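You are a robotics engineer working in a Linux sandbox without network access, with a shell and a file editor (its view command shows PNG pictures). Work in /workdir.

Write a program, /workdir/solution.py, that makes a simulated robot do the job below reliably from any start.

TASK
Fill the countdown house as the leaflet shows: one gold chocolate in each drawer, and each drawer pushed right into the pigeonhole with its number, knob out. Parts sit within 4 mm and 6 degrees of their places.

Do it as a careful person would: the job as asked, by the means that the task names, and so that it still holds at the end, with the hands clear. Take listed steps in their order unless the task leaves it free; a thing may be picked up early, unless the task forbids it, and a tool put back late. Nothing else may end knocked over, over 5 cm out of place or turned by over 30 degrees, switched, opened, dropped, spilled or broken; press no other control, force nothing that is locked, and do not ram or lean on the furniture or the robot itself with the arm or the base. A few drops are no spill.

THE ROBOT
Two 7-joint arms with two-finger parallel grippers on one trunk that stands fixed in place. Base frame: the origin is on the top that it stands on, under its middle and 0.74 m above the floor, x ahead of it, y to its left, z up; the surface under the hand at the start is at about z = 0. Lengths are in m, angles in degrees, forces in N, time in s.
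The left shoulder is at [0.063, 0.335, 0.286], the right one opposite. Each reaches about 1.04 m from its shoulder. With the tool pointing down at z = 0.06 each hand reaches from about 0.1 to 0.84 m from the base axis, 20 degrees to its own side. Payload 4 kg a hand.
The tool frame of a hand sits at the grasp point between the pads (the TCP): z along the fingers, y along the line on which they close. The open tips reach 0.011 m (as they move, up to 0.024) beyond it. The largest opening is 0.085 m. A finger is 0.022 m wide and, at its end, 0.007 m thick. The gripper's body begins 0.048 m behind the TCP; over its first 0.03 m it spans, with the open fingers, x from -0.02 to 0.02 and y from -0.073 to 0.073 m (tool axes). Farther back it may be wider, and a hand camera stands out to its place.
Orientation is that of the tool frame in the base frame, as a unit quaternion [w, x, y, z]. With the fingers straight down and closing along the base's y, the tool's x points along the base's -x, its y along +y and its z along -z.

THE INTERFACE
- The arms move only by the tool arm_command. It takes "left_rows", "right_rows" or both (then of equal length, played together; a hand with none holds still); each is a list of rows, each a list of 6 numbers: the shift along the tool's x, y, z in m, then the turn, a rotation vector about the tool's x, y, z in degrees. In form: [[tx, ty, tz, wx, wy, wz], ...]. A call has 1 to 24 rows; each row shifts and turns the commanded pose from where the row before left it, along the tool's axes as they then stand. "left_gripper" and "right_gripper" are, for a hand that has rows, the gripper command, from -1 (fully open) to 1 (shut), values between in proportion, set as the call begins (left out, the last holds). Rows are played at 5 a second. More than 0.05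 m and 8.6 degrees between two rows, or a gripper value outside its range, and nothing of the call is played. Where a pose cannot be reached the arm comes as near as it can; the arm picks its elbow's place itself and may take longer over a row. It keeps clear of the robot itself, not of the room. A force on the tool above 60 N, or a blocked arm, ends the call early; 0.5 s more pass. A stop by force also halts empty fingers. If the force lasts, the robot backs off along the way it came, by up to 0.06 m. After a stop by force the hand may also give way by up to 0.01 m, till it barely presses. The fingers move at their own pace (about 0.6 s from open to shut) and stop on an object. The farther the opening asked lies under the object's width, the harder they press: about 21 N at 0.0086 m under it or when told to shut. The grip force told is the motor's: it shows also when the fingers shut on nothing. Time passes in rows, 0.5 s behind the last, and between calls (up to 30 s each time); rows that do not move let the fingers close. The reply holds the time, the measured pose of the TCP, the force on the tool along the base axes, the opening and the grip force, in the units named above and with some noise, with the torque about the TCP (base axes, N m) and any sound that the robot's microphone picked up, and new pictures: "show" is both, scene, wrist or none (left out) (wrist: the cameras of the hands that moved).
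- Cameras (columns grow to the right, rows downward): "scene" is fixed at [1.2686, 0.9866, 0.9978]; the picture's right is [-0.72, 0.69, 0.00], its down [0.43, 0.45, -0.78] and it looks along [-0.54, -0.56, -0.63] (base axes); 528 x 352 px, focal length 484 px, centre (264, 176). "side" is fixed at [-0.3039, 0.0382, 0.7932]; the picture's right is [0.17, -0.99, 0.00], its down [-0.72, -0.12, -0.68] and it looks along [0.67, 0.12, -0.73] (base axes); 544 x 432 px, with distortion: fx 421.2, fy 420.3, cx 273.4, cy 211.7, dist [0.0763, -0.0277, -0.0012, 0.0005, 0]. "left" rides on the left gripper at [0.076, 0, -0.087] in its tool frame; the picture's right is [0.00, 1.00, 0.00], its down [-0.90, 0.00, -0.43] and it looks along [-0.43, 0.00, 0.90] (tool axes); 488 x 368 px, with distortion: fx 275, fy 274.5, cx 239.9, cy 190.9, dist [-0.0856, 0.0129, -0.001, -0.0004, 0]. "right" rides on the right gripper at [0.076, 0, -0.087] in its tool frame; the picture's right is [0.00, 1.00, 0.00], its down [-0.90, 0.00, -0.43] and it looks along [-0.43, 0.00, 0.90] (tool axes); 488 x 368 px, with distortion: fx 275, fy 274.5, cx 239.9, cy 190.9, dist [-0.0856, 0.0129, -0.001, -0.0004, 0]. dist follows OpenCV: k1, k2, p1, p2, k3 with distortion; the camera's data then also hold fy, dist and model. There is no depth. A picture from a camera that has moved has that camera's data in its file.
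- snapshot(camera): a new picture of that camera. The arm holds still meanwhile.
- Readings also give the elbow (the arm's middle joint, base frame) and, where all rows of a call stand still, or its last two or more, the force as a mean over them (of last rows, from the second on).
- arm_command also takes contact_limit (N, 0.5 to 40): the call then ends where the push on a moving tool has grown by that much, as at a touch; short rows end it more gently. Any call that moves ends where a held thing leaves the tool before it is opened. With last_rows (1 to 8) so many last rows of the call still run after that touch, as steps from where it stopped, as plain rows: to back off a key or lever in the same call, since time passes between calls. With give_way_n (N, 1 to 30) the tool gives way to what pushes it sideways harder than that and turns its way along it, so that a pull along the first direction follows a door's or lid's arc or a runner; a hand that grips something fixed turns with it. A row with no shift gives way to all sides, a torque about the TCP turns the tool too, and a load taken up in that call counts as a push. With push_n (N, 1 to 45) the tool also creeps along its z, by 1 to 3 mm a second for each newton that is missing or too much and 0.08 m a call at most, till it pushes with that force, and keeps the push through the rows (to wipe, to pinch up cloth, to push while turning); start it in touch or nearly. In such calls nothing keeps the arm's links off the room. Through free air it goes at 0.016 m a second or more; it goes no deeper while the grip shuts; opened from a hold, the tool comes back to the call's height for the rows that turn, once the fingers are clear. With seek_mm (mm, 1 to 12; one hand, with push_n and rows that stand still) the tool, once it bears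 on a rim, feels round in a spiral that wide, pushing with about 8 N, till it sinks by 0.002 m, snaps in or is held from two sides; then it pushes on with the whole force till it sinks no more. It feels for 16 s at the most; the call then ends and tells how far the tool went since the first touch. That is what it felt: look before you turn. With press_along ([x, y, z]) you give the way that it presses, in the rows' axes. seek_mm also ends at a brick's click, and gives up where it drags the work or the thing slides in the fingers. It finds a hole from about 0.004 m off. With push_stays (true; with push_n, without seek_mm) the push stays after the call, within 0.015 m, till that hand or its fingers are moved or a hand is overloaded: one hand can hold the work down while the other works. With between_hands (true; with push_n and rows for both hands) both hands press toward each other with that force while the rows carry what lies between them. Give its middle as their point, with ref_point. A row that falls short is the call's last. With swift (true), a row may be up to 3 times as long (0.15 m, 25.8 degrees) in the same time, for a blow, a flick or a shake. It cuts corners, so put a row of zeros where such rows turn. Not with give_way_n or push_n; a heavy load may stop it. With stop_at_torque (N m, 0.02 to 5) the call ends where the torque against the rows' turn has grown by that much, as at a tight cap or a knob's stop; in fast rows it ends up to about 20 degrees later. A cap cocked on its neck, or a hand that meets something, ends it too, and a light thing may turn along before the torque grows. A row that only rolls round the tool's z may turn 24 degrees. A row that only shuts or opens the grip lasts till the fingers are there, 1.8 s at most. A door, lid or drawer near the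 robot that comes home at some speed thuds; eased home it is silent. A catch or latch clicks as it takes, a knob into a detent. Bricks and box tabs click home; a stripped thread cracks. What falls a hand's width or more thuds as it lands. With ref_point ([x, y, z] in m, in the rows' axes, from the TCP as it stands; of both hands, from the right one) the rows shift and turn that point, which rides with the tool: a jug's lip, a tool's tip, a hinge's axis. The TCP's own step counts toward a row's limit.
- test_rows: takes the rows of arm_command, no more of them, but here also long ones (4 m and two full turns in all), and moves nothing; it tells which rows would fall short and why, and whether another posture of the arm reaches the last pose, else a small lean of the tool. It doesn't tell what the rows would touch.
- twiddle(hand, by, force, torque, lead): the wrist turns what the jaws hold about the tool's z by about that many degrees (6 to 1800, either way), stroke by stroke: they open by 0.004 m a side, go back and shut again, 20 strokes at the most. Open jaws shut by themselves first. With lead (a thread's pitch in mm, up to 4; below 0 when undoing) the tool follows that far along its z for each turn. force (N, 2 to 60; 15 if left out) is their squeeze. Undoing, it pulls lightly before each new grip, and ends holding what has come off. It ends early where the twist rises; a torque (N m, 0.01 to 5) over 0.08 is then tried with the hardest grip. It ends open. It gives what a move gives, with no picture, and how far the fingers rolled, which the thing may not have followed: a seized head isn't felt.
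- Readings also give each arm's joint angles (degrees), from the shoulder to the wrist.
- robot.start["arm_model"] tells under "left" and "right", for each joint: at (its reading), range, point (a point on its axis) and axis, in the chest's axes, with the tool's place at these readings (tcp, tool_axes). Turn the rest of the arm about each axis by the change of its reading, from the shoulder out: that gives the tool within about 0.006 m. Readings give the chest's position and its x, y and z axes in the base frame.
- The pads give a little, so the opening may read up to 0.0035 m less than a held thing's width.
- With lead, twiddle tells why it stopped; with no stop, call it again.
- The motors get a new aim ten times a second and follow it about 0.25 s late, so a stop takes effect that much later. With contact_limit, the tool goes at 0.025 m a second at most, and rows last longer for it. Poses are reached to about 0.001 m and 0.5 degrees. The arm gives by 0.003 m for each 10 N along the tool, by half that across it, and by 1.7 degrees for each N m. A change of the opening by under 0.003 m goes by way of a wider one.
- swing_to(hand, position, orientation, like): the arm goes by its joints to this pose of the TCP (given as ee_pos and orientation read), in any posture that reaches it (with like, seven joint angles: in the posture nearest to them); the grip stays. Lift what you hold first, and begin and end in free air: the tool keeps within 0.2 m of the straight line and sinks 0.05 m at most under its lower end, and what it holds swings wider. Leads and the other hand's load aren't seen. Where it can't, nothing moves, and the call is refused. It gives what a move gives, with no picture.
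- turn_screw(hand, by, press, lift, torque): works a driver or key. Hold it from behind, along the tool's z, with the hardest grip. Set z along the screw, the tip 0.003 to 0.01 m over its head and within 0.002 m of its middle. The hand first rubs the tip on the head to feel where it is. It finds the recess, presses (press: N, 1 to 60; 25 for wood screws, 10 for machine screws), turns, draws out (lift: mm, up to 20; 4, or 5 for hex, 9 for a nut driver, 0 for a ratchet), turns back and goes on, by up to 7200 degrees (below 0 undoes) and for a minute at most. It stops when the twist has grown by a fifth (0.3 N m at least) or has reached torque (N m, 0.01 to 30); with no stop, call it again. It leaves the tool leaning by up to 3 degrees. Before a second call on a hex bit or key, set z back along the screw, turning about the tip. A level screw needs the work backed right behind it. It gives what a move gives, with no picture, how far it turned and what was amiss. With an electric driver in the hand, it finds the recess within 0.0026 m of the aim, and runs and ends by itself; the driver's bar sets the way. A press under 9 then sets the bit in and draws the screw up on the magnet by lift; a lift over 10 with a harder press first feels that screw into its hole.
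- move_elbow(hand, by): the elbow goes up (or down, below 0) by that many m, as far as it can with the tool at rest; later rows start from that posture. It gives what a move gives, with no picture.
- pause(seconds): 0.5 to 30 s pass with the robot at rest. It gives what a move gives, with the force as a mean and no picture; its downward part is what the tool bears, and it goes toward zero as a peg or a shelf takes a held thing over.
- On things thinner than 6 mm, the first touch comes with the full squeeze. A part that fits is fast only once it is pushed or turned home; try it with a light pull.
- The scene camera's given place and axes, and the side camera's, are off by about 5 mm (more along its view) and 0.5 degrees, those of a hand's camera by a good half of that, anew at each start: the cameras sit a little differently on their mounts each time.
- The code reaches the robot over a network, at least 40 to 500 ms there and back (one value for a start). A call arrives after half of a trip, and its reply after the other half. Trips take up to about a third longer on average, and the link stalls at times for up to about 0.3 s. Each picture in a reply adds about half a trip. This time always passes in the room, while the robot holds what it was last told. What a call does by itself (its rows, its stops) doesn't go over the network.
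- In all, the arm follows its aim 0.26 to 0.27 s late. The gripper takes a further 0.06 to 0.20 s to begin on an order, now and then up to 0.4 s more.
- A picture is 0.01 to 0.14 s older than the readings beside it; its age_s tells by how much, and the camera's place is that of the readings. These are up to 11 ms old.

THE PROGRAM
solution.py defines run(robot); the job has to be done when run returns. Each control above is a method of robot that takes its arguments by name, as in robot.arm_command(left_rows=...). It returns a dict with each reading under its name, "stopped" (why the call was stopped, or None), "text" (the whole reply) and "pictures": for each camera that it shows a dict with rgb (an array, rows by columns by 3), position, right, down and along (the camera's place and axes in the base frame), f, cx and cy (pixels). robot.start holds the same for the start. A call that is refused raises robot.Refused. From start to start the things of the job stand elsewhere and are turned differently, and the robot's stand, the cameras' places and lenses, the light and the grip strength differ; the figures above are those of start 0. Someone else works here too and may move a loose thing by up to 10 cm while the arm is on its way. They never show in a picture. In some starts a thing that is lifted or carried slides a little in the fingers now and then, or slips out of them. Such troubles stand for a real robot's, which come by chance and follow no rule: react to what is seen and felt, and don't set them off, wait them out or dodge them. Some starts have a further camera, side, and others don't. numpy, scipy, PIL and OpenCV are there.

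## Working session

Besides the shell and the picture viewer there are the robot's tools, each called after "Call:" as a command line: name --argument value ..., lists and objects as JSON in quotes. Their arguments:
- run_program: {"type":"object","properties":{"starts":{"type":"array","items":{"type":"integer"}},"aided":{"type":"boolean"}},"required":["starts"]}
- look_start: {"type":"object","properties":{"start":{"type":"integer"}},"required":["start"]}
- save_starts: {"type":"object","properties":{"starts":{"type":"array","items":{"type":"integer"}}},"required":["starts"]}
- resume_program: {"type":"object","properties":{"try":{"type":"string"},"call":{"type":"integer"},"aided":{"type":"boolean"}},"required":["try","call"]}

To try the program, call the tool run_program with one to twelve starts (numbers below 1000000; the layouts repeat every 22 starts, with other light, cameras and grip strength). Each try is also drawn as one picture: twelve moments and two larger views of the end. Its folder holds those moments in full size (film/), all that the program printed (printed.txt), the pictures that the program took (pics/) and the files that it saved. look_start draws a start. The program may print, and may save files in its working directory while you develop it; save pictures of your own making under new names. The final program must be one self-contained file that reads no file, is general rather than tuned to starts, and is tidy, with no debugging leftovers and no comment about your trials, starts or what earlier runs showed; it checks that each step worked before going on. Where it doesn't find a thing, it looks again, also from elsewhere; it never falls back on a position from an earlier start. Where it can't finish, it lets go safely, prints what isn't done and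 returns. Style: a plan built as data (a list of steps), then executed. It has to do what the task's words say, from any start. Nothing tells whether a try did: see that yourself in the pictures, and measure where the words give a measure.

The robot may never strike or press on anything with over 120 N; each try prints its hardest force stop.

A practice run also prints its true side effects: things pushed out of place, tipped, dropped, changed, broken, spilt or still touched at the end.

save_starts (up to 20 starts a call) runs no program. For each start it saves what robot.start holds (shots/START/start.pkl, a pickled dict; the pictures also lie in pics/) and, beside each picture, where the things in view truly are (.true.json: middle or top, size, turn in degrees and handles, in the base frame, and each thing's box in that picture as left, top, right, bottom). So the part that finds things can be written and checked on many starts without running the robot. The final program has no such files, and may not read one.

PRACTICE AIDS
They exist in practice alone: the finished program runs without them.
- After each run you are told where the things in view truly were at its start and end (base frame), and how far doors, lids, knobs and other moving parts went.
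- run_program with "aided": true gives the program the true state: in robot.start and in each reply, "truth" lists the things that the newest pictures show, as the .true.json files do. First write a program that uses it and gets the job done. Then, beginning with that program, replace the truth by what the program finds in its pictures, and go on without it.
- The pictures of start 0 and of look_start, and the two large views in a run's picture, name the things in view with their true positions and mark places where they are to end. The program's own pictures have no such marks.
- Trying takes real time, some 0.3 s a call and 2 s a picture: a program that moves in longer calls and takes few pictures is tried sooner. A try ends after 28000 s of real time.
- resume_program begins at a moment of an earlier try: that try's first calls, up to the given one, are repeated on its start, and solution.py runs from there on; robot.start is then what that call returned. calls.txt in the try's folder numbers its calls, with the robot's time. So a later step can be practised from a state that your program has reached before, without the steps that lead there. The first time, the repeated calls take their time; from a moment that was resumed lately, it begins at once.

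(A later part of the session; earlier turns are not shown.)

```bash
cd /workdir && cat src/p5_arms.py src/p6_station.py
```

```text
# ---------------------------------------------------------------- the arms

SAFE_HEIGHT = 0.34          # of the tool point, for a swing above all things
JOINT_MARGINS = 9, 5        # what is kept clear of the joints' limits, as a rule and at need
WRIST = 0.31                # from the wrist's middle to the tool point
MAST = rod((0, 0, 0), (-0.16, 0, 1.0), 0.03) + boxes(((-60, 70), (-75, 75), (0, 130)))


class Setback(Exception):
    """A step did not work out; it is tried anew after another look."""


def pointing(azimuth, tilt=0.0):
    """The tool with its camera toward an azimuth and its fingers tilted that way from down."""
    return turn(z=azimuth) @ turn(x=180) @ turn(y=tilt)


def looking(target, azimuth, tilt, distance):
    """The tool pose that has a target in the middle of the picture's part above the fingers."""
    spot = apply(CAMERA, unit(np.array([0, -0.25, 1])) * distance)
    return shift(*target) @ pointing(azimuth, tilt) @ shift(*-spot)


@dataclass
class Leg:
    """A stretch of the tool's way, and what the hand and its load must keep clear of on it."""

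    poses: list
    opening: float
    obstacles: Blocks
    margin: float = 2 * MM
    load: Blocks = NOTHING

    def gap(self):
        steps = self.poses[:1] + between(self.poses, 0.015)
        hand = fingers(self.opening) + HAND_BODY.grown(5 * MM)
        return min(hand.at(steps).gap(self.obstacles + TABLE),
                   self.load.at(steps).gap(self.obstacles)) - self.margin


class Arm:
    """The model of an arm, to try out moves before they are made."""

    def __init__(self, start, side):
        model = start["arm_model"][side]
        chest = shift(*start["chest position"])
        chest[:3, :3] = np.transpose(start["chest axes"])
        self.zero, self.range = np.array(model["at"]), np.array(model["range"])
        self.points = apply(chest, model["point"])
        self.axes = unit(np.array(model["axis"]) @ chest[:3, :3].T)
        self.tool = chest @ shift(*model["tcp"])
        self.tool[:3, :3] = chest[:3, :3] @ Rotation.from_matrix(
            np.transpose(model["tool_axes"])).as_matrix()
        self.twists = np.zeros((7, 4, 4))
        self.twists[:, :3, :3] = np.cross(np.eye(3), self.axes[:, None])
        self.twists[:, :3, 3] = np.cross(self.points, self.axes)
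        self.shoulder, elbow, wrist = self.points[[1, 3, 5]]
        upper, fore = unit(elbow - self.shoulder), unit(wrist - elbow)
        self.rods = {2: rod(self.shoulder + 0.16 * upper, elbow + 0.05 * upper, 0.05),
                     4: rod(elbow, wrist + 0.04 * fore, 0.045),
                     5: rod(wrist, apply(self.tool, (0, 0, -0.17)), 0.042)}
        self.column = rod(self.points[0] * (1, 1, 0), self.points[0] * (1, 1, 0) + 0.33 * UP, 0.052)
        self.span = np.linalg.norm(np.diff(self.points[[1, 3, 5]], axis=0), axis=1)
        self.margin = JOINT_MARGINS[0]
        self.park = shift(self.shoulder[0] + 0.34, self.shoulder[1], 0.45) @ pointing(0)
        self.parked = next(self.postures(self.park))

    def frames(self, posture):
        """How each link has moved from where the model shows it."""
        angles = np.radians(posture - self.zero)[:, None, None]
        turns = (np.eye(4) + self.twists * np.sin(angles)
                 + self.twists @ self.twists * (1 - np.cos(angles)))
        return np.array(list(itertools.accumulate(turns, np.matmul)))

    def links(self, postures):
        frames = np.array([self.frames(posture) for posture in postures])
        return sum((link.at(frames[:, joint]) for joint, link in self.rods.items()), NOTHING)

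    def body(self, posture):
        hand = (HAND_BODY + fingers(0.085)).at(self.frames(posture)[6] @ self.tool)
        return self.links([posture]) + hand

    def reach(self, pose, posture, swivel=None):
        """The posture for a pose that is nearest to the given one; `swivel` sets the elbow aside."""
        aside = unit(np.cross(UP, apply(pose, (0, 0, -WRIST)) - self.shoulder))
        for _ in range(40):
            frames = self.frames(posture)
            tool = frames[6] @ self.tool
            axes = (frames[:, :3, :3] @ self.axes[..., None])[..., 0]
            points = (frames[:, :3, :3] @ self.points[..., None])[..., 0] + frames[:, :3, 3]
            twist = cv2.Rodrigues(pose[:3, :3] @ tool[:3, :3].T)[0][:, 0]
            error = np.r_[pose[:3, 3] - tool[:3, 3], 0.3 * twist]
            slopes = np.c_[np.cross(axes, tool[:3, 3] - points), 0.3 * axes].T
            if swivel is not None:
                error = np.r_[error, swivel - (points[3] - self.shoulder) @ aside]
                lever = np.cross(axes, points[3] - points) @ aside
                slopes = np.vstack([slopes, lever * (np.arange(7) < 3)])
            if np.linalg.norm(error) < 0.5 * MM:
                return posture
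            change = np.degrees(slopes.T @ np.linalg.solve(
                slopes @ slopes.T + 3e-4 * np.eye(len(error)), error))
            posture = posture + change * min(1, 25 / np.abs(change).max())
        return None

    def allows(self, posture):
        return posture is not None and ((self.range[:, 0] + self.margin < posture).all()
                                        and (posture < self.range[:, 1] - self.margin).all())

    def postures(self, pose):
        """Postures with the elbow up that reach a pose, the plainest first."""
        wrist = apply(pose, (0, 0, -WRIST)) - self.shoulder
        bend = (wrist @ wrist - self.span @ self.span) / (2 * self.span.prod())
        if not np.cos(np.radians(self.range[3, 1] - self.margin)) < bend < 1:
            return
        ahead = np.cross(self.axes[1], UP)
        azimuth = np.degrees(np.arctan2(wrist[1], wrist[0]) - np.arctan2(ahead[1], ahead[0]))
        seed = np.array([wrap(self.zero[0] + azimuth * self.axes[0, 2]), 25, 0, 80, 0, 70, 0])
        for flip in (False, True):
            for swivel in (0, 0.07, -0.07, 0.14, -0.14, 0.21, -0.21):
                posture = self.reach(pose, seed, swivel)
                if posture is not None and flip:
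                    other = posture * (1, 1, 1, 1, 1, -1, 1) + (0, 0, 0, 0, 180, 0, 180)
                    posture = self.reach(pose, other, swivel)
                if posture is not None and self.allows(wrap(posture)):
                    yield wrap(posture)

    def follow(self, poses, posture, obstacles):
        """Whether the arm gets through these poses, within its joints' ranges and clear of things."""
        path = [posture]
        for pose in between(poses):
            path.append(self.reach(pose, path[-1]))
            if not self.allows(path[-1]) or np.abs(path[-1] - path[-2]).max() > 25:
                return False
        upper = self.rods[2].at([inverse(frames[6] @ self.tool) @ frames[2]
                                 for frames in map(self.frames, path)])
        return min(self.links(path).gap(obstacles + TABLE), upper.gap(HAND_BODY)) > 0.008

    def aloft(self, pose):
        """The pose set upright, raised above all things and at a distance that suits the arm."""
        top = turn(*unit(np.cross(UP, pose[:3, 2])) * tilt_of(-pose[:3, 2])) @ pose
        outward = (apply(pose, (0, 0, -WRIST)) - self.shoulder) * (1, 1, 0)
        top[:3, 3] = self.shoulder + unit(outward) * np.clip(np.linalg.norm(outward), 0.27, 0.55)
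        top[2, 3] = SAFE_HEIGHT
        return top


class Hand:
    """Commands and readings of one hand. `reading` is shared with the other hand."""

    def __init__(self, robot, reading, side):
        self.robot, self.reading, self.side = robot, reading, side
        self.arm = Arm(robot.start, side)
        self.mount = None           # of its camera, once that is calibrated
        self.carry = None           # what it is carrying
        self.trail = []             # the poses it has gone through with that

    @property
    def pose(self):
        w, x, y, z = self.reading[f"{self.side}_orientation"]
        pose = shift(*self.reading[f"{self.side}_ee_pos"])
        pose[:3, :3] = Rotation.from_quat([x, y, z, w]).as_matrix()
        return pose

    @property
    def posture(self):
        return np.array(self.reading[f"{self.side}_joint angles"], float)

    @property
    def opening(self):
        return self.reading[f"{self.side}_opening"]

    @property
    def squeeze(self):
        return self.reading[f"{self.side}_grip_force"]

    def holds(self, grip):
        return -0.004 < self.opening - grip.width < 0.003 and self.squeeze > 2

    def call(self, control, **arguments):
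        try:
            self.reading.update(control(**arguments))
        except self.robot.Refused as refusal:
            raise Setback(f"a move was refused: {refusal}") from None
        return self.reading.get("stopped")

    def play(self, rows, opening=None, touch=None):
        """Play rows, and two still ones to let the arm settle."""
        arguments = {f"{self.side}_rows": rows + [[0.0] * 6] * 2}
        if opening is not None:
            arguments[f"{self.side}_gripper"] = float(np.clip(1 - opening / 0.0425, -1, 1))
        if touch is not None:
            arguments["contact_limit"] = touch
        return self.call(self.robot.arm_command, **arguments)

    def grip(self, opening):
        self.play([], opening)

    def glide(self, poses, stride=0.04, opening=None, touch=None):
        """Go through poses on straight lines; tells why the move stopped early, if it did."""
        steps = [self.pose] + between([self.pose] + poses, stride)
        rows = [np.r_[(inverse(a) @ b)[:3, 3], turn_between(a, b)].tolist()
                for a, b in zip(steps, steps[1:])]
        for first in range(0, len(rows), 22):
            if stopped := self.play(rows[first:first + 22], opening, touch):
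                self.trail += steps[:np.argmin([apart(step, self.pose)[0] for step in steps])]
                return stopped
        self.trail += steps
        return None

    def move(self, *poses, **manner):
        self.arrived(poses[-1], self.glide(list(poses), **manner))

    def swing(self, pose, posture):
        """Swing by the joints; the robot may need more than one go to find a way."""
        x, y, z, w = Rotation.from_matrix(pose[:3, :3]).as_quat().tolist()
        for _ in range(3):
            with suppress(self.robot.Refused):
                self.reading.update(self.robot.swing_to(
                    hand=self.side, position=pose[:3, 3].tolist(), orientation=[w, x, y, z],
                    like=posture.tolist()))
                return self.arrived(pose, self.reading["stopped"])
        raise Setback(f"the {self.side} arm finds no way to swing")

    def arrived(self, pose, stopped):
        distance, angle = apart(self.pose, pose)
        if stopped or distance > 6 * MM or angle > 3:
            raise Setback(stopped.split(";")[0] if stopped else f"the {self.side} hand fell short")

    def view(self):
        self.call(self.robot.snapshot, camera=self.side)
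        return View(self.reading["pictures"][self.side],
                    np.eye(4) if self.mount is None else self.mount, self.opening)


# ---------------------------------------------------------------- the robot at its table

class Station:
    """The two hands and what they know: looking around, and getting to places safely."""

    def __init__(self, robot):
        self.robot, self.world = robot, World()
        reading = dict(robot.start)
        self.hands = [Hand(robot, reading, side) for side in HANDS]
        self.busy = None            # the hand that moved last

    def other(self, hand):
        return self.hands[hand is self.hands[0]]

    def fixtures(self, hand):
        """What a hand must avoid besides the things: the robot itself and the room behind them."""
        idle = self.other(hand).arm
        blocks = MAST + hand.arm.column + idle.column + idle.body(idle.parked)
        facing = [pose[:3, 1] for name, pose in self.world.poses.items()
                  if name in ("house", "leaflet")]
        if facing:
            back = unit(np.sum(facing, axis=0))
            limit = max(arm.shoulder @ back for arm in (hand.arm, idle)) + 0.16
            frame = shift(*back * limit) @ turn(z=np.degrees(np.arctan2(back[1], back[0])))
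            blocks += boxes(((0, 500), (-1500, 1500), (0, 1500)), frame=frame)
        return blocks

    def room(self, hand, *spared):
        return self.world.solids(*spared) + self.fixtures(hand)

    def posture_through(self, hand, legs, room):
        """A posture at the first pose of these legs from which the arm gets through all of them."""
        poses = [pose for leg in legs for pose in leg.poses]
        return next((posture for posture in hand.arm.postures(poses[0])
                     if hand.arm.follow(poses, posture, room)), None)

    def robot_blocks(self, *spared):
        return sum((hand.arm.column + (NOTHING if hand in spared else hand.arm.body(hand.posture))
                    for hand in self.hands), MAST)

    def rise(self, hand):
        """Draw a hand out from among the things, by the way that has the most room."""
        pose = hand.pose
        if pose[2, 3] < SAFE_HEIGHT - 0.01:
            room = self.room(hand)
            ways = [[clear, hand.arm.aloft(clear)] for clear in (
                pose, pose @ shift(z=-0.04), raised(pose, 0.05), raised(pose, 0.15))]
            hand.move(*max(ways, key=lambda way: round(Leg(
                between([pose] + way, 0.015)[1:] or way, hand.opening, room).gap(), 2)))

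    def park(self, hand):
        if apart(hand.pose, hand.arm.park)[0] > 0.01:
            self.rise(hand)
            hand.swing(hand.arm.park, hand.arm.parked)

    def swing(self, hand, pose, posture):
        self.park(self.other(hand))
        self.rise(hand)
        self.busy = hand
        hand.swing(pose, posture)

    def look(self, hand, held=None, load=NOTHING):
        view = hand.view()
        view.hiders = self.robot_blocks(hand) + load
        self.world.observe(view, view.hiders, held)
        return view

    def visit(self, hand, poses):
        """Take a picture from the first of these poses that the hand can get to."""
        room = self.room(hand)
        for pose in poses:
            top = hand.arm.aloft(pose) if pose[2, 3] < SAFE_HEIGHT else pose
            leg = Leg([top, pose], hand.opening, room, 0.025)
            posture = self.posture_through(hand, [leg], room) if leg.gap() >= 0 else None
            if posture is not None:
                self.swing(hand, top, posture)
                if top is not pose:
                    hand.move(pose)
                return self.look(hand)
        return None

    def look_at(self, target, distance=0.45, aside=0):
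        """Look down on a place with the nearer hand."""
        for hand in sorted(self.hands, key=lambda hand: np.linalg.norm(hand.arm.shoulder - target)):
            x, y, _ = target - hand.arm.shoulder
            ahead = np.degrees(np.arctan2(y, x)) + aside
            view = self.visit(hand, (looking(target, ahead + angle, tilt, distance)
                                     for angle in (0, 40, -40) for tilt in (12, 25, 0, -15, 38)))
            if view:
                return view
        return None

    def calibrate(self, hand):
        """Find where a hand's camera sits, from pictures of the same things from all round."""
        house, seen = self.world.poses["house"], []
        target = apply(house, (0, -0.1, 0.05))
        outward = (target - hand.arm.shoulder) * (1, 1, 0)
        target = target - unit(outward) * max(np.linalg.norm(outward) - 0.46, 0)
        for azimuth in yaw_of(house) + np.array([90, 0, 270, 180]):
            view = self.visit(hand, (looking(target, azimuth + angle, tilt, 0.36)
                                     for angle in (0, 25, -25, 45) for tilt in (15, 30, 0)))
            for name, pose in self.world.poses.items() if view else ():
                hiders = view.hiders + self.world.solids(name)
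                if name in COLOURS + ("house",) and Find(view, SHAPES[name], pose, hiders).share > 0.5:
                    find = find_again(view, name, pose, hiders)
                    if find.holds(0.65, 0.5):
                        seen.append((view, name, find.pose, hiders))
        if len({id(view) for view, *_ in seen}) < 2:
            raise Setback(f"too little was seen to calibrate the {hand.side} camera")
        hand.mount = calibrate(seen)
```

```bash
cd /workdir && cat src/p7_plans.py
```

```text
# ---------------------------------------------------------------- carrying things

@dataclass
class Grip:
    """A hold on a thing: the tool's pose in the thing's frame, and the opening there."""

    tool: np.ndarray
    width: float
    play: float             # how much wider the fingers come
    squeeze: float          # how much narrower they are told to shut
    slack: float            # how much wider they draw back
    cost: float = 0.0

    @classmethod
    def at(cls, tips, attitude, width, *rest):
        return cls(shift(*tips) @ attitude @ shift(z=-fingertip(width)), width, *rest)

    def approach(self, pose):
        """The tool's poses on its way to a thing: to look, close by, and round it."""
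        grasp = pose @ self.tool
        hover = grasp @ shift(z=-0.062)
        return [raised(hover, max(0, 0.092 - hover[2, 3])), grasp @ shift(z=-0.028), grasp]


@dataclass
class Carry:
    """How a hand takes a thing to a goal. `ending` leads from a pose for a look to that goal."""

    hand: Hand
    name: str
    grip: Grip
    ending: list
    height: float = 0.0
    detour: tuple = (0, 0, 0)
    posture: np.ndarray = None
    start: np.ndarray = None

    def way(self, start):
        lifted, lead = raised(start, self.height), self.ending[0]
        over = raised(lead, self.height - shape_of(self.name).lowest(lead))
        return [lifted, shift(*self.detour) @ blend(lifted, over, 0.5), over, lead]

    @property
    def kind(self):
        return self.name, self.hand.side, tuple(self.grip.tool.round(1).flat)


# Heights of a carry, and detours away from the house's front.
CARRY_WAYS = [(0.02, 0), (0.02, 0.06), (0.02, -0.05), (0.02, 0.12), (0.056, 0), (0.056, 0.08),
              (0.056, -0.06), (0.056, 0.16), (0.1, 0), (0.1, 0.16), (0.16, 0), (0.28, 0)]
# Holds on the knob for sliding a drawer in: the camera's side, the tilt, and how many millimetres
# the drawer still stands out where the hand would meet the house.
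SLIDES = [(90, 55, 0), (90, 47, 0), (90, 41, 12), (90, 35, 20)]
STRAINED_SLIDES = [(270, -25, 10), (270, -20, 20), (270, -17, 26)]
# For righting a tipped thing: how far the hand leans when it grips, and how far it then turns.
RIGHTINGS = [(40, 90), (25, 85), (10, 72), (0, 58)]
FILL_TILTS = (0, 14, -14, 26, -26)
RELEASE = 13.5 * MM         # how high above a drawer's floor the fingertips let a chocolate go


def knob_grip(azimuth, tilt):
    slant = np.radians(abs(tilt))
    tips = np.array([0, -1 - 11 * np.cos(slant), 5 + 11 * np.sin(slant)]) * MM
    return Grip.at(tips, pointing(azimuth, tilt), KNOB_WIDTH, 0.02, 0.014, 0.008)


def knob_push(azimuth, tilt):
    """Shut fingers with their leading edge on the end of the knob."""
    slant = np.radians(abs(tilt))
    tips = np.array([0, -18 - 11 * np.cos(slant), 15 - 11 * np.sin(slant)]) * MM
    return Grip.at(tips, pointing(azimuth, tilt), 0.0, 0.0, 0.0, 0.0)


def drawer_grips():
    """Holds from above: across the drawer, along it, or on one of its walls."""
    holds = [((0, y, 20), 90, DRAWER_WIDTH, abs(y - 28) / 10) for y in (28, 18, 39)]
    holds += [((0, 28.5, 26), 0, DRAWER_LENGTH, 1.5), ((0, 55.5, 25), 0, 0.003, 5)]
    holds += [((x, 28.5, 25), 90, 0.003, 4) for x in (-23.5, 23.5)]
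    for (tips, azimuth, width, cost), flip, tilt in itertools.product(
            holds, (0, 180), (0, 18, -18, 33, -33)):
        yield Grip.at(np.multiply(tips, MM), pointing(azimuth + flip, tilt), width, 0.011, 0.009,
                      0.008, cost + abs(tilt) / 15)


def chocolate_grip(attitude, tips=(0, 0, 7 * MM)):
    """A light hold: a firm one would crack the chocolate."""
    return Grip.at(tips, attitude, 0.0227, 0.017, 0.0032, 0.0)


def righting_grip(name, attitude):
    """A hold on a tipped thing, with the tool's attitude given in the thing's frame."""
    if name not in COLOURS:
        return chocolate_grip(attitude, UP * 7 * MM + attitude[:3, 2] * 3 * MM)
    width = DRAWER_WIDTH if abs(attitude[0, 1]) > 0.7 else DRAWER_LENGTH
    return Grip.at(DRAWER.middle - attitude[:3, 2] * 11 * MM, attitude, width, 0.013, 0.009, 0.013)


def descent(goal, grip, high):
    """The way down to a goal, from a pose where the camera sees it past the fingers."""
    back = -unit((goal @ grip.tool)[:3, 0] * (1, 1, 0)) * 0.055
    return [shift(*back) @ raised(goal, high), raised(goal, high), goal]


class Planner(Station):
    """Chooses hands, holds and ways, by trying them out on the models."""

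    def __init__(self, robot):
        super().__init__(robot)
        self.strained, self.failures = False, Counter()

    def planned(self, plan, trouble):
        """What `plan` gives with the plain holds and ample joint margins, or else with any."""
        for self.strained, margin in zip((False, True), JOINT_MARGINS):
            for hand in self.hands:
                hand.arm.margin = margin
            if (result := plan()) is not None:
                return result
        raise Setback(trouble)

    @staticmethod
    def serves(hand, pose, grip, room):
        """Whether a hand can hold a thing at this pose at all."""
        return (Leg([pose @ grip.tool], grip.width, room, 0.5 * MM).gap() >= 0
                and next(hand.arm.postures(pose @ grip.tool), None) is not None)

    def rehearse(self, carry, start=None):
        """The carry with a way and a posture that do for all of it, or None."""
        hand, grip, blocks = carry.hand, carry.grip, shape_of(carry.name).blocks
        start = self.world.poses[carry.name] if start is None else start
        room, load = self.room(hand, carry.name), blocks.at(inverse(grip.tool))
        if not all(self.serves(hand, pose, grip, room) for pose in (start, carry.ending[-1])):
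            return None
        approach, retreat = grip.approach(start), grip.approach(carry.ending[-1])[::-1]
        taking = [Leg([hand.arm.aloft(approach[0]), approach[0]], grip.width + grip.play, room, 0.008),
                  Leg(approach, grip.width + grip.play, room)]
        leaving = [Leg([pose @ grip.tool for pose in carry.ending], grip.width, room, 0),
                   Leg(retreat + [hand.arm.aloft(retreat[-1])], grip.width + grip.slack, room, 0)]
        if any(leg.gap() < 0 for leg in taking[::-1] + leaving):
            return None
        for height, detour in CARRY_WAYS:
            carry = replace(carry, height=height, detour=-detour * self.world.poses["house"][:3, 1])
            way = [pose @ grip.tool for pose in carry.way(start)]
            moving = [Leg([approach[-1], way[0]], grip.width, room, -0.5 * MM, load),
                      Leg(way, grip.width, room + TABLE, 0.007, load)]
            if all(leg.gap() >= 0 for leg in moving):
                carry.posture = self.posture_through(hand, taking + moving + leaving, room)
                return None if carry.posture is None else carry
        return None

    def first(self, carries, start=None):
        """The first of these carries that works near the table and hasn't kept failing, or else any."""
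        others = []
        for carry in filter(None, (self.rehearse(carry, start) for carry in carries)):
            if carry.height <= 0.1 and self.failures[carry.kind] < 2:
                return carry
            others.append(carry)
        return min(others, key=lambda carry: self.failures[carry.kind], default=None)

    def hands_for(self, pose):
        return sorted(self.hands, key=lambda hand: np.linalg.norm(hand.arm.shoulder - pose[:3, 3]))

    def busy_first(self):
        return sorted(self.hands, key=lambda hand: hand is not self.busy)

    def slides(self, colour):
        hole = self.world.hole(colour)
        return [Carry(hand, colour, knob_grip(azimuth, tilt),
                      [in_hole(hole, 68, 3.5), in_hole(hole, out, 1.5)])
                for azimuth, tilt, out in SLIDES + self.strained * STRAINED_SLIDES
                for hand in self.hands_for(hole)]

    def first_touch(self, choices, spared):
        """The first (hand, hold, way) that works, with a posture if the hand has to swing there."""
        for hand, grip, way in choices:
            room = self.room(hand, spared)
            if (apart(hand.pose, way[0])[0] < 0.1
                    and Leg([hand.pose] + way, grip.width, room, -MM).gap() >= 0
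                    and hand.arm.follow([hand.pose] + way, hand.posture, room)):
                return hand, grip, way, None
            leg = Leg([hand.arm.aloft(way[0])] + way, grip.width, room, -MM)
            if leg.gap() >= 0 and (posture := self.posture_through(hand, [leg], room)) is not None:
                return hand, grip, way, posture
        return None

    def plan_push(self, colour):
        hole, out = self.world.hole(colour), self.world.housed[colour]
        places = [in_hole(hole, out + 25, 25), in_hole(hole, out + 10), hole]
        grips = [knob_push(azimuth, tilt) for azimuth, tilt, _ in SLIDES + STRAINED_SLIDES]
        return self.first_touch(
            ((hand, grip, [place @ grip.tool for place in places]) for hand in self.busy_first()
             for grip in sorted(grips, key=lambda grip: apart(hole @ grip.tool, hand.pose)[1])), colour)

    def plan_centring(self, colour):
        """A pinch on the dome of a chocolate in its drawer, square to the way that it has to go."""
        place = self.world.poses[colour] @ CHOCOLATE_PLACE
        x, y, _ = np.abs(self.world.off_centre(colour))
        azimuth, width = (90, 0.0165) if y > max(x, 4 * MM) else (0, 0.0227)
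        choices = []
        for tilt, hand in itertools.product(FILL_TILTS, self.busy_first()):
            grips = [Grip.at((0, 0, CHOCOLATE.height_at(width) + 0.8 * MM), pointing(azimuth + side, tilt),
                             width, 0, 0.004, 0) for side in (0, 180)]
            choices += [(hand, grip, [pose @ grip.tool for pose in descent(place, grip, 0.042)])
                        for grip in sorted(grips, key=lambda grip: apart(place @ grip.tool, hand.pose)[1])]
        return self.first_touch(choices, colour)

    def plan_fill(self, colour, drawer):
        world, ways = self.world, []
        place, walls = shift(*(drawer @ CHOCOLATE_PLACE)[:3, 3]), DRAWER.blocks.at(drawer)
        with world.supposing(colour, drawer):
            for hand, tilt, side in itertools.product(self.hands, FILL_TILTS, (0, 180)):
                grip = chocolate_grip(pointing(yaw_of(drawer) + side, tilt))
                goal = next(goal for goal in (raised(place, RELEASE + up * MM) for up in range(-7, 40))
                            if fingers(grip.width).at(goal @ grip.tool).gap(walls) > 0.8 * MM)
                ending = descent(goal, grip, 0.054 - goal[2, 3])
                if self.serves(hand, ending[-1], grip, self.room(hand)):
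                    ways.append((hand, tilt, yaw_of(drawer) + side, ending))

            def cost(choice):
                name, spin, (hand, tilt, _, _) = choice
                return (abs(tilt) / 4 + abs(spin) / 40 + 8 * apart(world.poses[name], drawer)[0]
                        + 2 * (hand is not self.busy))

            choices = itertools.product(world.good_chocolates(), (0, 40, -40, 80, -80, 120, -120), ways)
            return self.first(Carry(hand, name, chocolate_grip(pointing(azimuth - spin, tilt)),
                                    [pose @ turn(z=spin) for pose in ending])
                              for name, spin, (hand, tilt, azimuth, ending) in sorted(choices, key=cost))

    def effort(self, colour, pose, slides):
        """How far and high things must be carried to fill a drawer that stands so and slide it in."""
        slide = self.first(slides, pose)
        fill = slide and (slide if colour in self.world.filled else self.plan_fill(colour, pose))
        if not fill:
            return np.inf
        return apart(pose, self.world.hole(colour))[0] + 3 * (slide.height + fill.height)

    def spots(self, name):
        """Bare places in front of the house, the handiest for a drawer first."""
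        house, hole = self.world.poses["house"], pigeonhole(name) if name in COLOURS else np.eye(4)
        spots = itertools.product(np.arange(-0.3, 0.31, 0.03), np.arange(-0.17, -0.38, -0.02),
                                  (0, 35, -35, 70, -70))
        others = self.world.solids(name)
        for spot in sorted(spots, key=lambda spot: np.hypot(spot[0] - hole[0, 3], spot[1] + 0.2)
                           + abs(spot[2]) * MM):
            pose = house @ on_table(*spot)
            if (self.world.is_bare(grid(range(-35, 36, 10), range(-35, 76, 10), (0,), pose))
                    and DRAWER.blocks.at(pose).gap(others) > 0.025):
                yield pose

    def plan_staging(self, colour, fetched):
        """A carry that takes a drawer to where the rest takes less effort; False if it may stay."""
        start = self.world.poses[colour]
        slides = [carry for carry in self.slides(colour) if all(
            self.serves(carry.hand, pose, carry.grip, self.room(carry.hand, colour))
            for pose in carry.ending)]
        effort = self.effort(colour, start, slides)
        if effort < (0.9 if fetched else 0.42):
            return False
        hole = self.world.hole(colour)
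        goals = (pose for pose in self.spots(colour) if apart(pose, hole)[0] < effort - 0.27
                 and self.effort(colour, pose, slides) < effort - 0.15)
        goal = None
        for goal in itertools.islice(goals, 4):
            if carry := self.plan_fetch(colour, goal):
                return carry
        if effort < np.inf:
            return False
        return None if goal is None else self.plan_hop(colour, goal)

    def plan_hop(self, colour, goal):
        """A carry that takes a drawer part of the way to a goal, for a new hold there."""
        start = self.world.poses[colour]
        nearer = [pose for pose in self.spots(colour) if apart(pose, goal)[0] < apart(start, goal)[0] - 0.1]
        nearer.sort(key=lambda pose: np.dot(apart(pose, start), (1, 0.002)))
        return next(filter(None, (self.plan_fetch(colour, pose) for pose in nearer[:24:3])), None)

    def plan_fetch(self, colour, goal):
        start, others = self.world.poses[colour], self.world.solids(colour)

        def cost(grip):
            gap = Leg(grip.approach(start)[1:], grip.width + grip.play, others).gap()
            return grip.cost + max(0, 0.005 - gap) / MM

        return self.first(Carry(hand, colour, grip, descent(goal, grip, 0.056))
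                          for grip in sorted(drawer_grips(), key=cost)
                          for hand in self.hands_for(start))

    def plan_righting(self, name):
        """A carry that turns a tipped thing upright, or so far that it falls the rest of the way."""
        shape, start = shape_of(name), self.world.poses[name]
        middle, up = apply(start, shape.middle), start[:3, 2]
        axis = unit(np.cross(up, UP)) if up[2] > -0.95 else start[:3, 0]
        azimuth = np.degrees(np.arctan2(axis[1], axis[0]))
        spots = {tuple(apply(pose, DRAWER.middle)[:2].round(1)): apply(pose, DRAWER.middle) * (1, 1, 0)
                 for pose in self.spots(name)}
        places = [np.r_[middle[:2], shape.lowest(start)]]
        places += sorted(spots.values(), key=lambda place: np.linalg.norm(place - middle))[:6]

        def carries():
            for (lean, angle), place, yaw, side, hand in itertools.product(
                    RIGHTINGS, places, (0, 50, -50, 100, -100), (90, -90), self.hands_for(start)):
                attitude = inverse(start) @ turn(*-axis * lean) @ pointing(azimuth + side)
                grip = righting_grip(name, shift(*-attitude[:3, 3]) @ attitude)
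                goal = spun(spun(start, shape.middle, angle, axis), shape.middle, yaw)
                goal = shape.resting(shift(*place - middle) @ goal, place[2])
                lowest = fingers(grip.width).at(goal @ grip.tool).corners()[..., 2].min()
                goal = raised(goal, max(0, place[2] + 2 * MM - lowest))
                yield Carry(hand, name, grip, [raised(goal, 0.02), goal])

        return self.first(carries())
```

```bash
cd /workdir && cat src/p8_job.py src/p9_run.py dev/debug.py dev/e8.py
```

```text
# ---------------------------------------------------------------- the steps

SEARCH_PLACES = [(0.35, 0.0), (0.6, -0.25), (0.6, 0.2), (0.2, 0.2), (0.35, -0.4), (0.4, 0.4)]
FLUSH = 2                   # millimetres that a drawer may stand out
ROUGHLY = 5                 # millimetres by which a picture may misjudge that
CENTRED = 2.8 * MM          # how far a chocolate may lie from the middle of its drawer


class Handling(Planner):
    """Finding things, taking them up and letting them go."""

    attempt = None          # the carry that the present step has begun

    def look_round(self):
        for camera in self.robot.start["pictures"]:
            if camera not in HANDS:
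                self.world.observe(View(self.robot.snapshot(camera=camera)["pictures"][camera]),
                                   self.robot_blocks())

    def seek(self, what, found):
        """Look from one place after another till `found` says so."""
        for aside, place in itertools.product((0, 60), SEARCH_PLACES):
            if found():
                return
            self.look_at(np.r_[place, 0], aside=aside)
        if not found():
            raise Setback(f"{what} can't be found")

    def locate(self, name):
        poses, blur = self.world.poses, self.world.blur
        if name in poses and blur[name] > 3 * MM:
            self.look_at(poses[name][:3, 3])
        self.seek(name, lambda: name in poses)

    def sight_house(self, view):
        """The house as a close picture shows it."""
        world, shape = self.world, SHAPES["house"]
        known, hiders = world.poses.get("house"), view.hiders + world.solids("house")
        if known is not None:
            find = max((Find(view, shape, refine(view, shape, pose, hiders, FREE), hiders)
                        for pose in (known, best_move(view, shape, known, 0.002, 4, hiders)[1])),
                       key=lambda find: find.merit)
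            _log('house', _six(known, find.pose), find.support, find.share, find.paint)
            if find.support > 0.7:
                if apart(known, find.pose)[0] > 2.5 * MM:
                    world.poses["house"] = on_table(*find.pose[:2, 3], yaw_of(find.pose))
                return find.pose
            world.blur["house"] = np.inf
        raise Setback("the house is no longer where it was")

    def take(self, carry):
        """Go to a thing, look, grip it and carry it to the pose for the look at its goal."""
        hand, name, grip, world = carry.hand, carry.name, carry.grip, self.world
        self.attempt, opening = carry, grip.width + grip.play
        self.swing(hand, hand.arm.aloft(grip.approach(world.poses[name])[0]), carry.posture)
        for _ in range(3):
            last = world.poses[name]
            hand.move(grip.approach(last)[0], opening=opening)
            self.look(hand)
            distance, angle = apart(last, world.poses.get(name, TABLE.poses[0]))
            if distance > 0.02 or angle > (10 if name in COLOURS else 25):
                raise Setback(f"{name} is no longer where it was")
            if distance < 0.004:
                break
        carry.start = world.poses[name]
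        _, near, grasp = grip.approach(carry.start)
        if Leg([hand.pose, near, grasp], opening, self.room(hand, name), 0.5 * MM).gap() < 0:
            raise Setback(f"the fingers have no room at {name}")
        hand.move(near, grasp, touch=4)
        hand.grip(grip.width - grip.squeeze)
        if not hand.holds(grip):
            hand.grip(opening)
            raise Setback(f"the grip on {name} failed")
        world.forget(name)
        hand.carry, hand.trail = carry, []
        hand.move(*[pose @ grip.tool for pose in carry.way(carry.start)], stride=0.025)

    def reach_out(self, hand, grip, way, posture):
        """Bring an empty hand to the first pose of a way, and look."""
        if posture is not None:
            self.swing(hand, hand.arm.aloft(way[0]), posture)
        hand.move(way[0], opening=max(grip.width, MM))
        return self.look(hand)

    def look_past(self, carry, tool):
        """Look with a thing in the hand, and make sure that it still is there."""
        hand = carry.hand
        load = shape_of(carry.name).blocks.at(hand.pose @ inverse(tool)).grown(0.007)
        view = self.look(hand, carry.name, load)
        if not hand.holds(carry.grip):
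            raise Setback(f"{carry.name} has left the fingers")
        return view

    def held(self, carry, tool):
        """Look at the thing in the hand; the tool's pose in its frame, and the view."""
        hand, shape = carry.hand, shape_of(carry.name)
        view = self.look_past(carry, tool)
        expected = hand.pose @ inverse(tool)
        if Sighting(view, shape, expected, 1.5).share < 0.25:
            return tool, view
        find = find_held(view, shape, expected, hand.pose)
        _log('held', _six(expected, find.pose), find.support, find.share, find.paint)
        distance, angle = apart(find.pose @ carry.grip.tool, hand.pose)
        if find.support < 0.6 or distance > 9 * MM or angle > 12:
            raise Setback(f"{carry.name} has slid in the fingers")
        return inverse(find.pose) @ hand.pose, view

    def need_room(self, carry, tool, poses, load=NOTHING):
        """Make sure that the hand, holding the thing as it now does, gets through these poses."""
        way = [pose @ tool for pose in poses]
        if Leg(way, carry.grip.width, self.room(carry.hand), -1.5 * MM, load).gap() < 0:
            raise Setback(f"there is no room to set {carry.name} down")

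    def leave(self, hand):
        """Let go, draw back and look."""
        grip, hand.carry = hand.carry.grip, None
        hand.grip(grip.width + max(grip.slack, 0.008))
        hand.move(*grip.approach(hand.pose @ inverse(grip.tool))[1::-1], stride=0.02)
        return self.look(hand)

    def leave_inside(self, hand, grip, lead):
        """Let go within a drawer: open up to its walls, narrow the fingers to get out, and look."""
        hand.carry = None
        for _ in range(4):
            hand.grip(grip.width + 0.004)
            hand.move(raised(hand.pose, 0.002))
            hand.grip(grip.width)
            if hand.squeeze < 0.5:
                break
        hand.move(raised(hand.pose, 0.045), lead, stride=0.015)
        self.look(hand)

    def set_down(self, carry):
        """Take a thing to another place on the table."""
        hand, tool, goal = carry.hand, carry.grip.tool, carry.ending[-1]
        self.take(carry)
        self.look_past(carry, tool)
        self.need_room(carry, tool, carry.ending, shape_of(carry.name).blocks.at(inverse(tool)).grown(0.005))
        hand.move(*[pose @ tool for pose in carry.ending[:-1] + [raised(goal, 0.01)]], stride=0.02)
        hand.glide([raised(goal, -0.002) @ tool], 0.002, touch=2)
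        if carry.name in COLOURS and upright(goal):
            self.world.note(carry.name, DRAWER.resting(on_table(*goal[:2, 3], yaw_of(goal))), 2 * MM)
        self.leave(hand)

    def put_back(self, hand):
        """Take a held thing back along the way that it came."""
        carry, (grasp, *way) = hand.carry, hand.trail
        hand.glide([pose for pose in way[::-1] if apart(pose, grasp)[0] > 0.015], 0.025)
        hand.glide([grasp], 0.004, touch=2)
        if hand.holds(carry.grip):
            self.world.note(carry.name, carry.start, 2 * MM)
            self.leave(hand)

    def recover(self):
        """Put back what a hand still holds, draw the hands clear and see how things stand."""
        if self.attempt:
            self.failures[self.attempt.kind] += 1
        for hand in self.hands:
            if hand.carry and hand.holds(hand.carry.grip):
                self.put_back(hand)
            lost, hand.carry, place = hand.carry, None, hand.pose[:3, 3] * (1, 1, 0)
            self.rise(hand)
            if lost:
                self.world.filled.pop(lost.name, None)
                self.world.fallen.add(lost.name)
                self.look_at(place, 0.33)
            elif hand is self.busy:
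                self.look(hand)


class Job(Handling):
    """Each step is a method that acts and checks, or raises Setback, and one that tells if it's done."""

    def __init__(self, robot):
        super().__init__(robot)
        self.staged, self.fetched, self.surveyed = {}, set(), False

    def survey(self):
        world = self.world
        for hand in self.hands:
            self.park(hand)
        self.look_round()
        self.seek("the house or the leaflet", lambda: {"house", "leaflet"} <= set(world.poses))
        for hand in self.hands[::-1]:
            if hand.mount is None:
                self.calibrate(hand)
        self.locate("house")
        for name in COLOURS:
            if name not in world.housed:
                with suppress(Setback):
                    self.locate(name)
        self.surveyed = True

    def is_surveyed(self):
        return self.surveyed and "house" in self.world.poses and self.world.blur["house"] < np.inf

    def stand_up(self, name):
        carry = self.planned(lambda: self.plan_righting(name), f"no hand can set {name} upright")
        self.world.filled.pop(name, None)
        self.set_down(carry)
        self.look_at(carry.ending[-1][:3, 3], 0.24)

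    def find_drawer(self, colour):
        if colour not in self.world.poses:
            self.world.fallen.add(colour)
        self.locate(colour)
        if not upright(self.world.poses[colour]):
            self.stand_up(colour)

    def has_drawer(self, colour):
        poses = self.world.poses
        return colour in self.world.housed or (colour in poses and upright(poses[colour]))

    def find_chocolate(self, colour):
        world = self.world
        if not world.chocolates():
            self.look_at(world.poses[colour][:3, 3], 0.28)
            self.seek("a chocolate", lambda: colour in world.filled or world.chocolates())
        if not self.has_chocolate(colour):
            self.stand_up(min(world.chocolates(), key=lambda name: sum(
                count for kind, count in self.failures.items() if kind[0] == name)))

    def has_chocolate(self, colour):
        return colour in self.world.filled or bool(self.world.good_chocolates())

    def bring(self, colour):
        """See that a drawer stands with room to work at it, and if need be nearer the house."""
        carry = self.planned(lambda: self.plan_staging(colour, colour in self.fetched),
                             f"the {colour} drawer can't be fetched")
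        if carry:
            self.set_down(carry)
            self.fetched.add(colour)
        else:
            self.staged[colour] = self.world.poses[colour]

    def is_handy(self, colour):
        poses = self.world.poses
        return colour in self.world.housed or (colour in poses and colour in self.staged and np.less(
            apart(poses[colour], self.staged[colour]), (0.01, 8)).all())

    def fill(self, colour):
        world, drawer = self.world, self.world.poses[colour]
        carry = self.planned(lambda: self.plan_fill(colour, drawer),
                             f"no chocolate can be brought to the {colour} drawer")
        hand, grip = carry.hand, carry.grip
        self.take(carry)
        tool, _ = self.held(carry, grip.tool)
        tool = raised(tool, (grip.tool - tool)[2, 3])
        if not self.is_handy(colour) or colour in world.filled:
            raise Setback(f"the {colour} drawer isn't as it was")
        lead, above, low = [world.poses[colour] @ inverse(drawer) @ pose for pose in carry.ending]
        self.need_room(carry, tool, [above, low])
        hand.move(above @ tool)
        hand.move(raised(above, -0.005) @ tool)
        hand.glide([low @ tool], 0.004, touch=2)
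        _log('release', _six(world.poses[colour] @ CHOCOLATE_PLACE, hand.pose @ inverse(tool)))
        if hand.holds(grip) and apart(hand.pose, low @ tool)[0] > 0.01:
            raise Setback(f"the fingers met the rim of the {colour} drawer")
        self.leave_inside(hand, grip, lead @ tool)
        _log('filled', world.filled.get(colour, np.eye(4))[:3, 3] * 1000)
        if colour not in world.filled:
            raise Setback(f"no chocolate is seen in the {colour} drawer")

    def is_filled(self, colour):
        return colour in self.world.filled

    def centre(self, colour):
        """Pinch the chocolate by its dome and draw it to the middle of its drawer."""
        world = self.world
        hand, grip, way, posture = self.planned(lambda: self.plan_centring(colour),
                                                f"no hand can reach into the {colour} drawer")
        self.reach_out(hand, grip, way, posture)
        if not self.is_handy(colour) or not self.is_filled(colour) or self.is_centred(colour):
            return
        place = world.poses[colour] @ CHOCOLATE_PLACE
        sideways = unit(grip.tool[:3, 0] * (1, 1, 0))
        half = shift(*sideways * (world.off_centre(colour) @ sideways) / 2)
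        hand.move(raised(place @ half @ grip.tool, 0.042))
        hand.move(raised(place @ half @ grip.tool, 0.03))
        if hand.glide([place @ half @ grip.tool], 0.003, touch=1.5):
            hand.move(raised(hand.pose, 0.5 * MM))
        height = apply(inverse(place) @ hand.pose, (0, 0, fingertip(grip.width)))[2]
        _log('pinch', height * 1000, world.off_centre(colour) * 1000)
        if height < 0.023:
            hand.grip(CHOCOLATE.width_at(height) - grip.squeeze)
            drawn = place @ inverse(half) @ inverse(half) @ inverse(place) @ hand.pose
            hand.glide([raised(hand.pose, MM), raised(drawn, MM), drawn], 0.003, touch=3)
        self.leave_inside(hand, grip, way[0])
        _log('centred', world.filled.get(colour, np.eye(4))[:3, 3] * 1000)

    def is_centred(self, colour):
        return colour in self.world.filled and np.linalg.norm(self.world.off_centre(colour)) <= CENTRED

    def line_up(self, carry, tool, view):
        """Bring a held drawer squarely before its pigeonhole; that hole's pose, and the hold."""
        for _ in range(3):
            hole = self.sight_house(view) @ pigeonhole(carry.name)
            _log('lined', _six(hole, carry.hand.pose @ inverse(tool)))
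            self.need_room(carry, tool, carry.ending)
            distance, angle = apart(carry.hand.pose, in_hole(hole, 64, 3.5) @ tool)
            if distance < 1.2 * MM and angle < 0.6:
                break
            carry.hand.move(in_hole(hole, 64, 3.5) @ tool)
            tool, view = self.held(carry, tool)
        return hole, tool

    def slide_in(self, colour):
        world = self.world
        carry = self.planned(lambda: self.first(self.slides(colour)),
                             f"the {colour} drawer can't be taken to its pigeonhole")
        hand = carry.hand
        last = protrusion(world.hole(colour), carry.ending[-1])
        self.take(carry)
        tool, view = self.held(carry, carry.grip.tool)
        for _ in range(3):
            if colour not in world.filled:
                raise Setback(f"the {colour} drawer is empty")
            hole, tool = self.line_up(carry, tool, view)
            for out, up, stride in ((50, 3.5, 3), (30, 2.5, 5), (last + 6, 1.5, 5),
                                    (last if last > 1 else -6, 1.5, 2)):
                if stopped := hand.glide([in_hole(hole, out, up) @ tool], stride * MM, touch=3):
                    break
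            out = protrusion(hole, hand.pose @ inverse(tool))
            _log('depth', _six(hole, hand.pose @ inverse(tool)))
            if out < 29 or not hand.holds(carry.grip):
                break
            hand.move(in_hole(hole, 64, 3.5) @ tool, stride=0.01)
            tool, view = self.held(carry, tool)
        else:
            raise Setback(f"the {colour} drawer catches in its pigeonhole")
        slipped = not hand.holds(carry.grip)
        world.housed[colour] = out if stopped and not slipped else max(out, FLUSH + 1)
        if not self.gauge(colour, self.leave(hand)) and slipped:
            del world.housed[colour], world.filled[colour]
            raise Setback(f"the {colour} drawer has left the fingers")

    def is_housed(self, colour):
        return colour in self.world.housed

    def gauge(self, colour, view):
        """Whether a picture shows a drawer in the house; it overrules a depth that was felt wrongly."""
        out = find_protrusion(view, colour, self.sight_house(view), view.hiders)
        _log('gauge', colour, out)
        if out is not None and abs(out - max(self.world.housed[colour], 0)) > ROUGHLY:
            self.world.housed[colour] = out
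        return out is not None

    def push_home(self, colour):
        hand, grip, way, posture = self.planned(lambda: self.plan_push(colour),
                                                f"no hand can push the {colour} drawer home")
        known = self.world.hole(colour)
        hole = self.sight_house(self.reach_out(hand, grip, way, posture)) @ pigeonhole(colour)
        hand.move(hole @ inverse(known) @ way[1])
        if not hand.glide([in_hole(hole, 5) @ grip.tool], 0.004, touch=4):
            hand.glide([in_hole(hole, -8) @ grip.tool], 0.002, touch=3)
        _log('pushed', _six(hole, hand.pose @ inverse(grip.tool)))
        self.world.housed[colour] = max(protrusion(hole, hand.pose @ inverse(grip.tool)), 0)
        hand.move(*way[1::-1])
        self.gauge(colour, self.look(hand))
        if not self.is_flush(colour):
            raise Setback(f"the {colour} drawer still stands out")

    def is_flush(self, colour):
        return self.world.housed.get(colour, np.inf) <= FLUSH


# ---------------------------------------------------------------- the plan

@dataclass(frozen=True)
class Step:
    aim: str
    act: Callable
    done: Callable
    tries: int = 8
    vital: bool = True      # whether the later steps for its subject depend on it
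    subject: tuple = ()


DRAWER_STEPS = [
    Step("find the {} drawer and have it upright", Job.find_drawer, Job.has_drawer),
    Step("find an upright chocolate for the {} drawer", Job.find_chocolate, Job.has_chocolate),
    Step("have the {} drawer at hand", Job.bring, Job.is_handy, tries=14),
    Step("put a chocolate into the {} drawer", Job.fill, Job.is_filled),
    Step("have the chocolate in the middle of the {} drawer", Job.centre, Job.is_centred, vital=False),
    Step("slide the {} drawer into its pigeonhole", Job.slide_in, Job.is_housed),
    Step("push the {} drawer right in", Job.push_home, Job.is_flush),
]
PLAN = [Step("find the things and calibrate the cameras", Job.survey, Job.is_surveyed)]
PLAN += [replace(step, aim=step.aim.format(colour), subject=(colour,))
         for colour in COLOURS for step in DRAWER_STEPS]


def run(robot):
    """Work at the first step that isn't done, as long as it has tries left."""
    job, tries = Job(robot), Counter()

    def open_steps():
        return [step for step in PLAN if not step.done(job, *step.subject)]

    def next_step():
        blocked = set()
        for step in open_steps():
            if tries[step] < step.tries and not blocked & {(), step.subject}:
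                return step
            if step.vital:
                blocked.add(step.subject)
        return None

    for step in iter(next_step, None):
        tries[step] += 1
        job.attempt = None
        try:
            _log('STEP', step.aim)
            step.act(job, *step.subject)
        except Setback as setback:
            print(f"Setback in the step to {step.aim}: {setback}")
            _log('SETBACK', setback)
            with suppress(Setback):
                job.recover()
    for hand in job.hands:
        with suppress(Setback):
            job.park(hand)
    for step in open_steps():
        print(f"Not done: {step.aim}")


# ---- development logging
import pickle as _pk, time as _tm
np.set_printoptions(suppress=True, linewidth=200, precision=1)
_N = [0]
def _six(a, b):
    return np.r_[(inverse(a) @ b)[:3, 3] * 1000, turn_between(a, b)]
def _log(*a):
    with open('log.txt', 'a') as f: print(*a, file=f)
_oldview = Hand.view
def _view(self):
    r = self.robot.snapshot(camera=self.side); self.reading.update(r); p = r["pictures"][self.side]
    d = dict(p); d.update(cam=self.side, mount=self.mount, opening=self.opening, tool=self.pose, truth=r.get('truth'),
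                          world={k: v for k, v in _W[0].__dict__.items() if k != 'numbers'} if _W else None,
                          last={k: v for k, v in self.reading.items() if k not in ('pictures', 'arm_model', 'text')})
    _pk.dump(d, open(f'p{_N[0]:03d}.pkl', 'wb')); _log('  view', _N[0], self.side); _N[0] += 1
    _T[:] = r.get('truth') or []
    return View(p, np.eye(4) if self.mount is None else self.mount, self.opening)
Hand.view = _view
_W = []; _T = []; _C = [0]
_oldinit = World.__init__
def _init(self):
    _oldinit(self); _W[:] = [self]
World.__init__ = _init
_oldcall = Hand.call
def _call(self, control, **a):
    try:
        return _oldcall(self, control, **a)
    finally:
        r = self.reading
        _log(f"    {r['time_s']:.1f}s cpu {_tm.process_time():.0f}", self.side, 'swing' if 'like' in a else len(a[self.side + '_rows']), self.pose[:3, 3] * 1000, self.posture.round(),
             (self.posture - a['like']).round() if 'like' in a else '', 'open %.1f %.0fN' % (self.opening * 1000, r[self.side + '_grip_force']), r[self.side + '_force'], (r['stopped'] or '')[:90], [l for l in r.get('text', '').split('\n') if 'sound' in l or 'heard' in l] or '')
Hand.call = _call
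_oldglide = Hand.glide
def _glide(self, poses, *a, **k):
    r = _oldglide(self, poses, *a, **k)
    with open('log.txt', 'a') as f: print('          err', _six(poses[-1], self.pose), k.get('touch', ''), file=f)
    return r
Hand.glide = _glide
def _true_offset(colour):
    d = [t for t in _T if t['name'].startswith(colour) and 'drawer' in t['name']]
    if not d: return None
    T = on_table(*d[0]['centre'][:2], d[0]['yaw']) @ shift(y=-.0195, z=d[0]['centre'][2] - 0.021)
    o = [(apply(inverse(T), t['centre']) * 1000 - (0, 28.5, 0), t['tilt']) for t in _T if 'choc' in t['name']]
    return [x for x in o if np.abs(x[0][:2]).max() < 20]

_FAKE = [None]; _real = World.off_centre
World.off_centre = lambda self, c: _real(self, c) if _FAKE[0] is None else _FAKE[0]
def run(robot):
    job = Job(robot); w = job.world; job.survey()
    targets = [[(10, 0)], [(0, 13)], [(0, -13)], [(-9, 0)], [(4, 0), (0, 9)], [(0, 5), (7, 0)], [(0, 7), (-10, 0)], [(-5, 0), (0, -13)]]
    for c, ts in zip(COLOURS, targets):
      for _ in range(2):
        try:
            if c not in w.filled:
                if not job.plan_fill(c, w.poses[c]): job.bring(c)
                job.staged[c] = w.poses[c]
                job.fill(c); print(c, 'fill', _true_offset(c))
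            for t in ts:
                _FAKE[0] = -np.r_[t, 0] * MM; job.staged[c] = w.poses[c]
                job.centre(c); _FAKE[0] = None
            print('   moved', ts, _true_offset(c), w.off_centre(c) * 1000)
            for _ in range(4):
                if job.is_centred(c): break
                job.staged[c] = w.poses[c]
                job.centre(c); print('   centred', _true_offset(c), w.off_centre(c) * 1000)
            break
        except (Setback, KeyError) as e:
            print(c, 'SETBACK', e); _FAKE[0] = None; job.recover()
```

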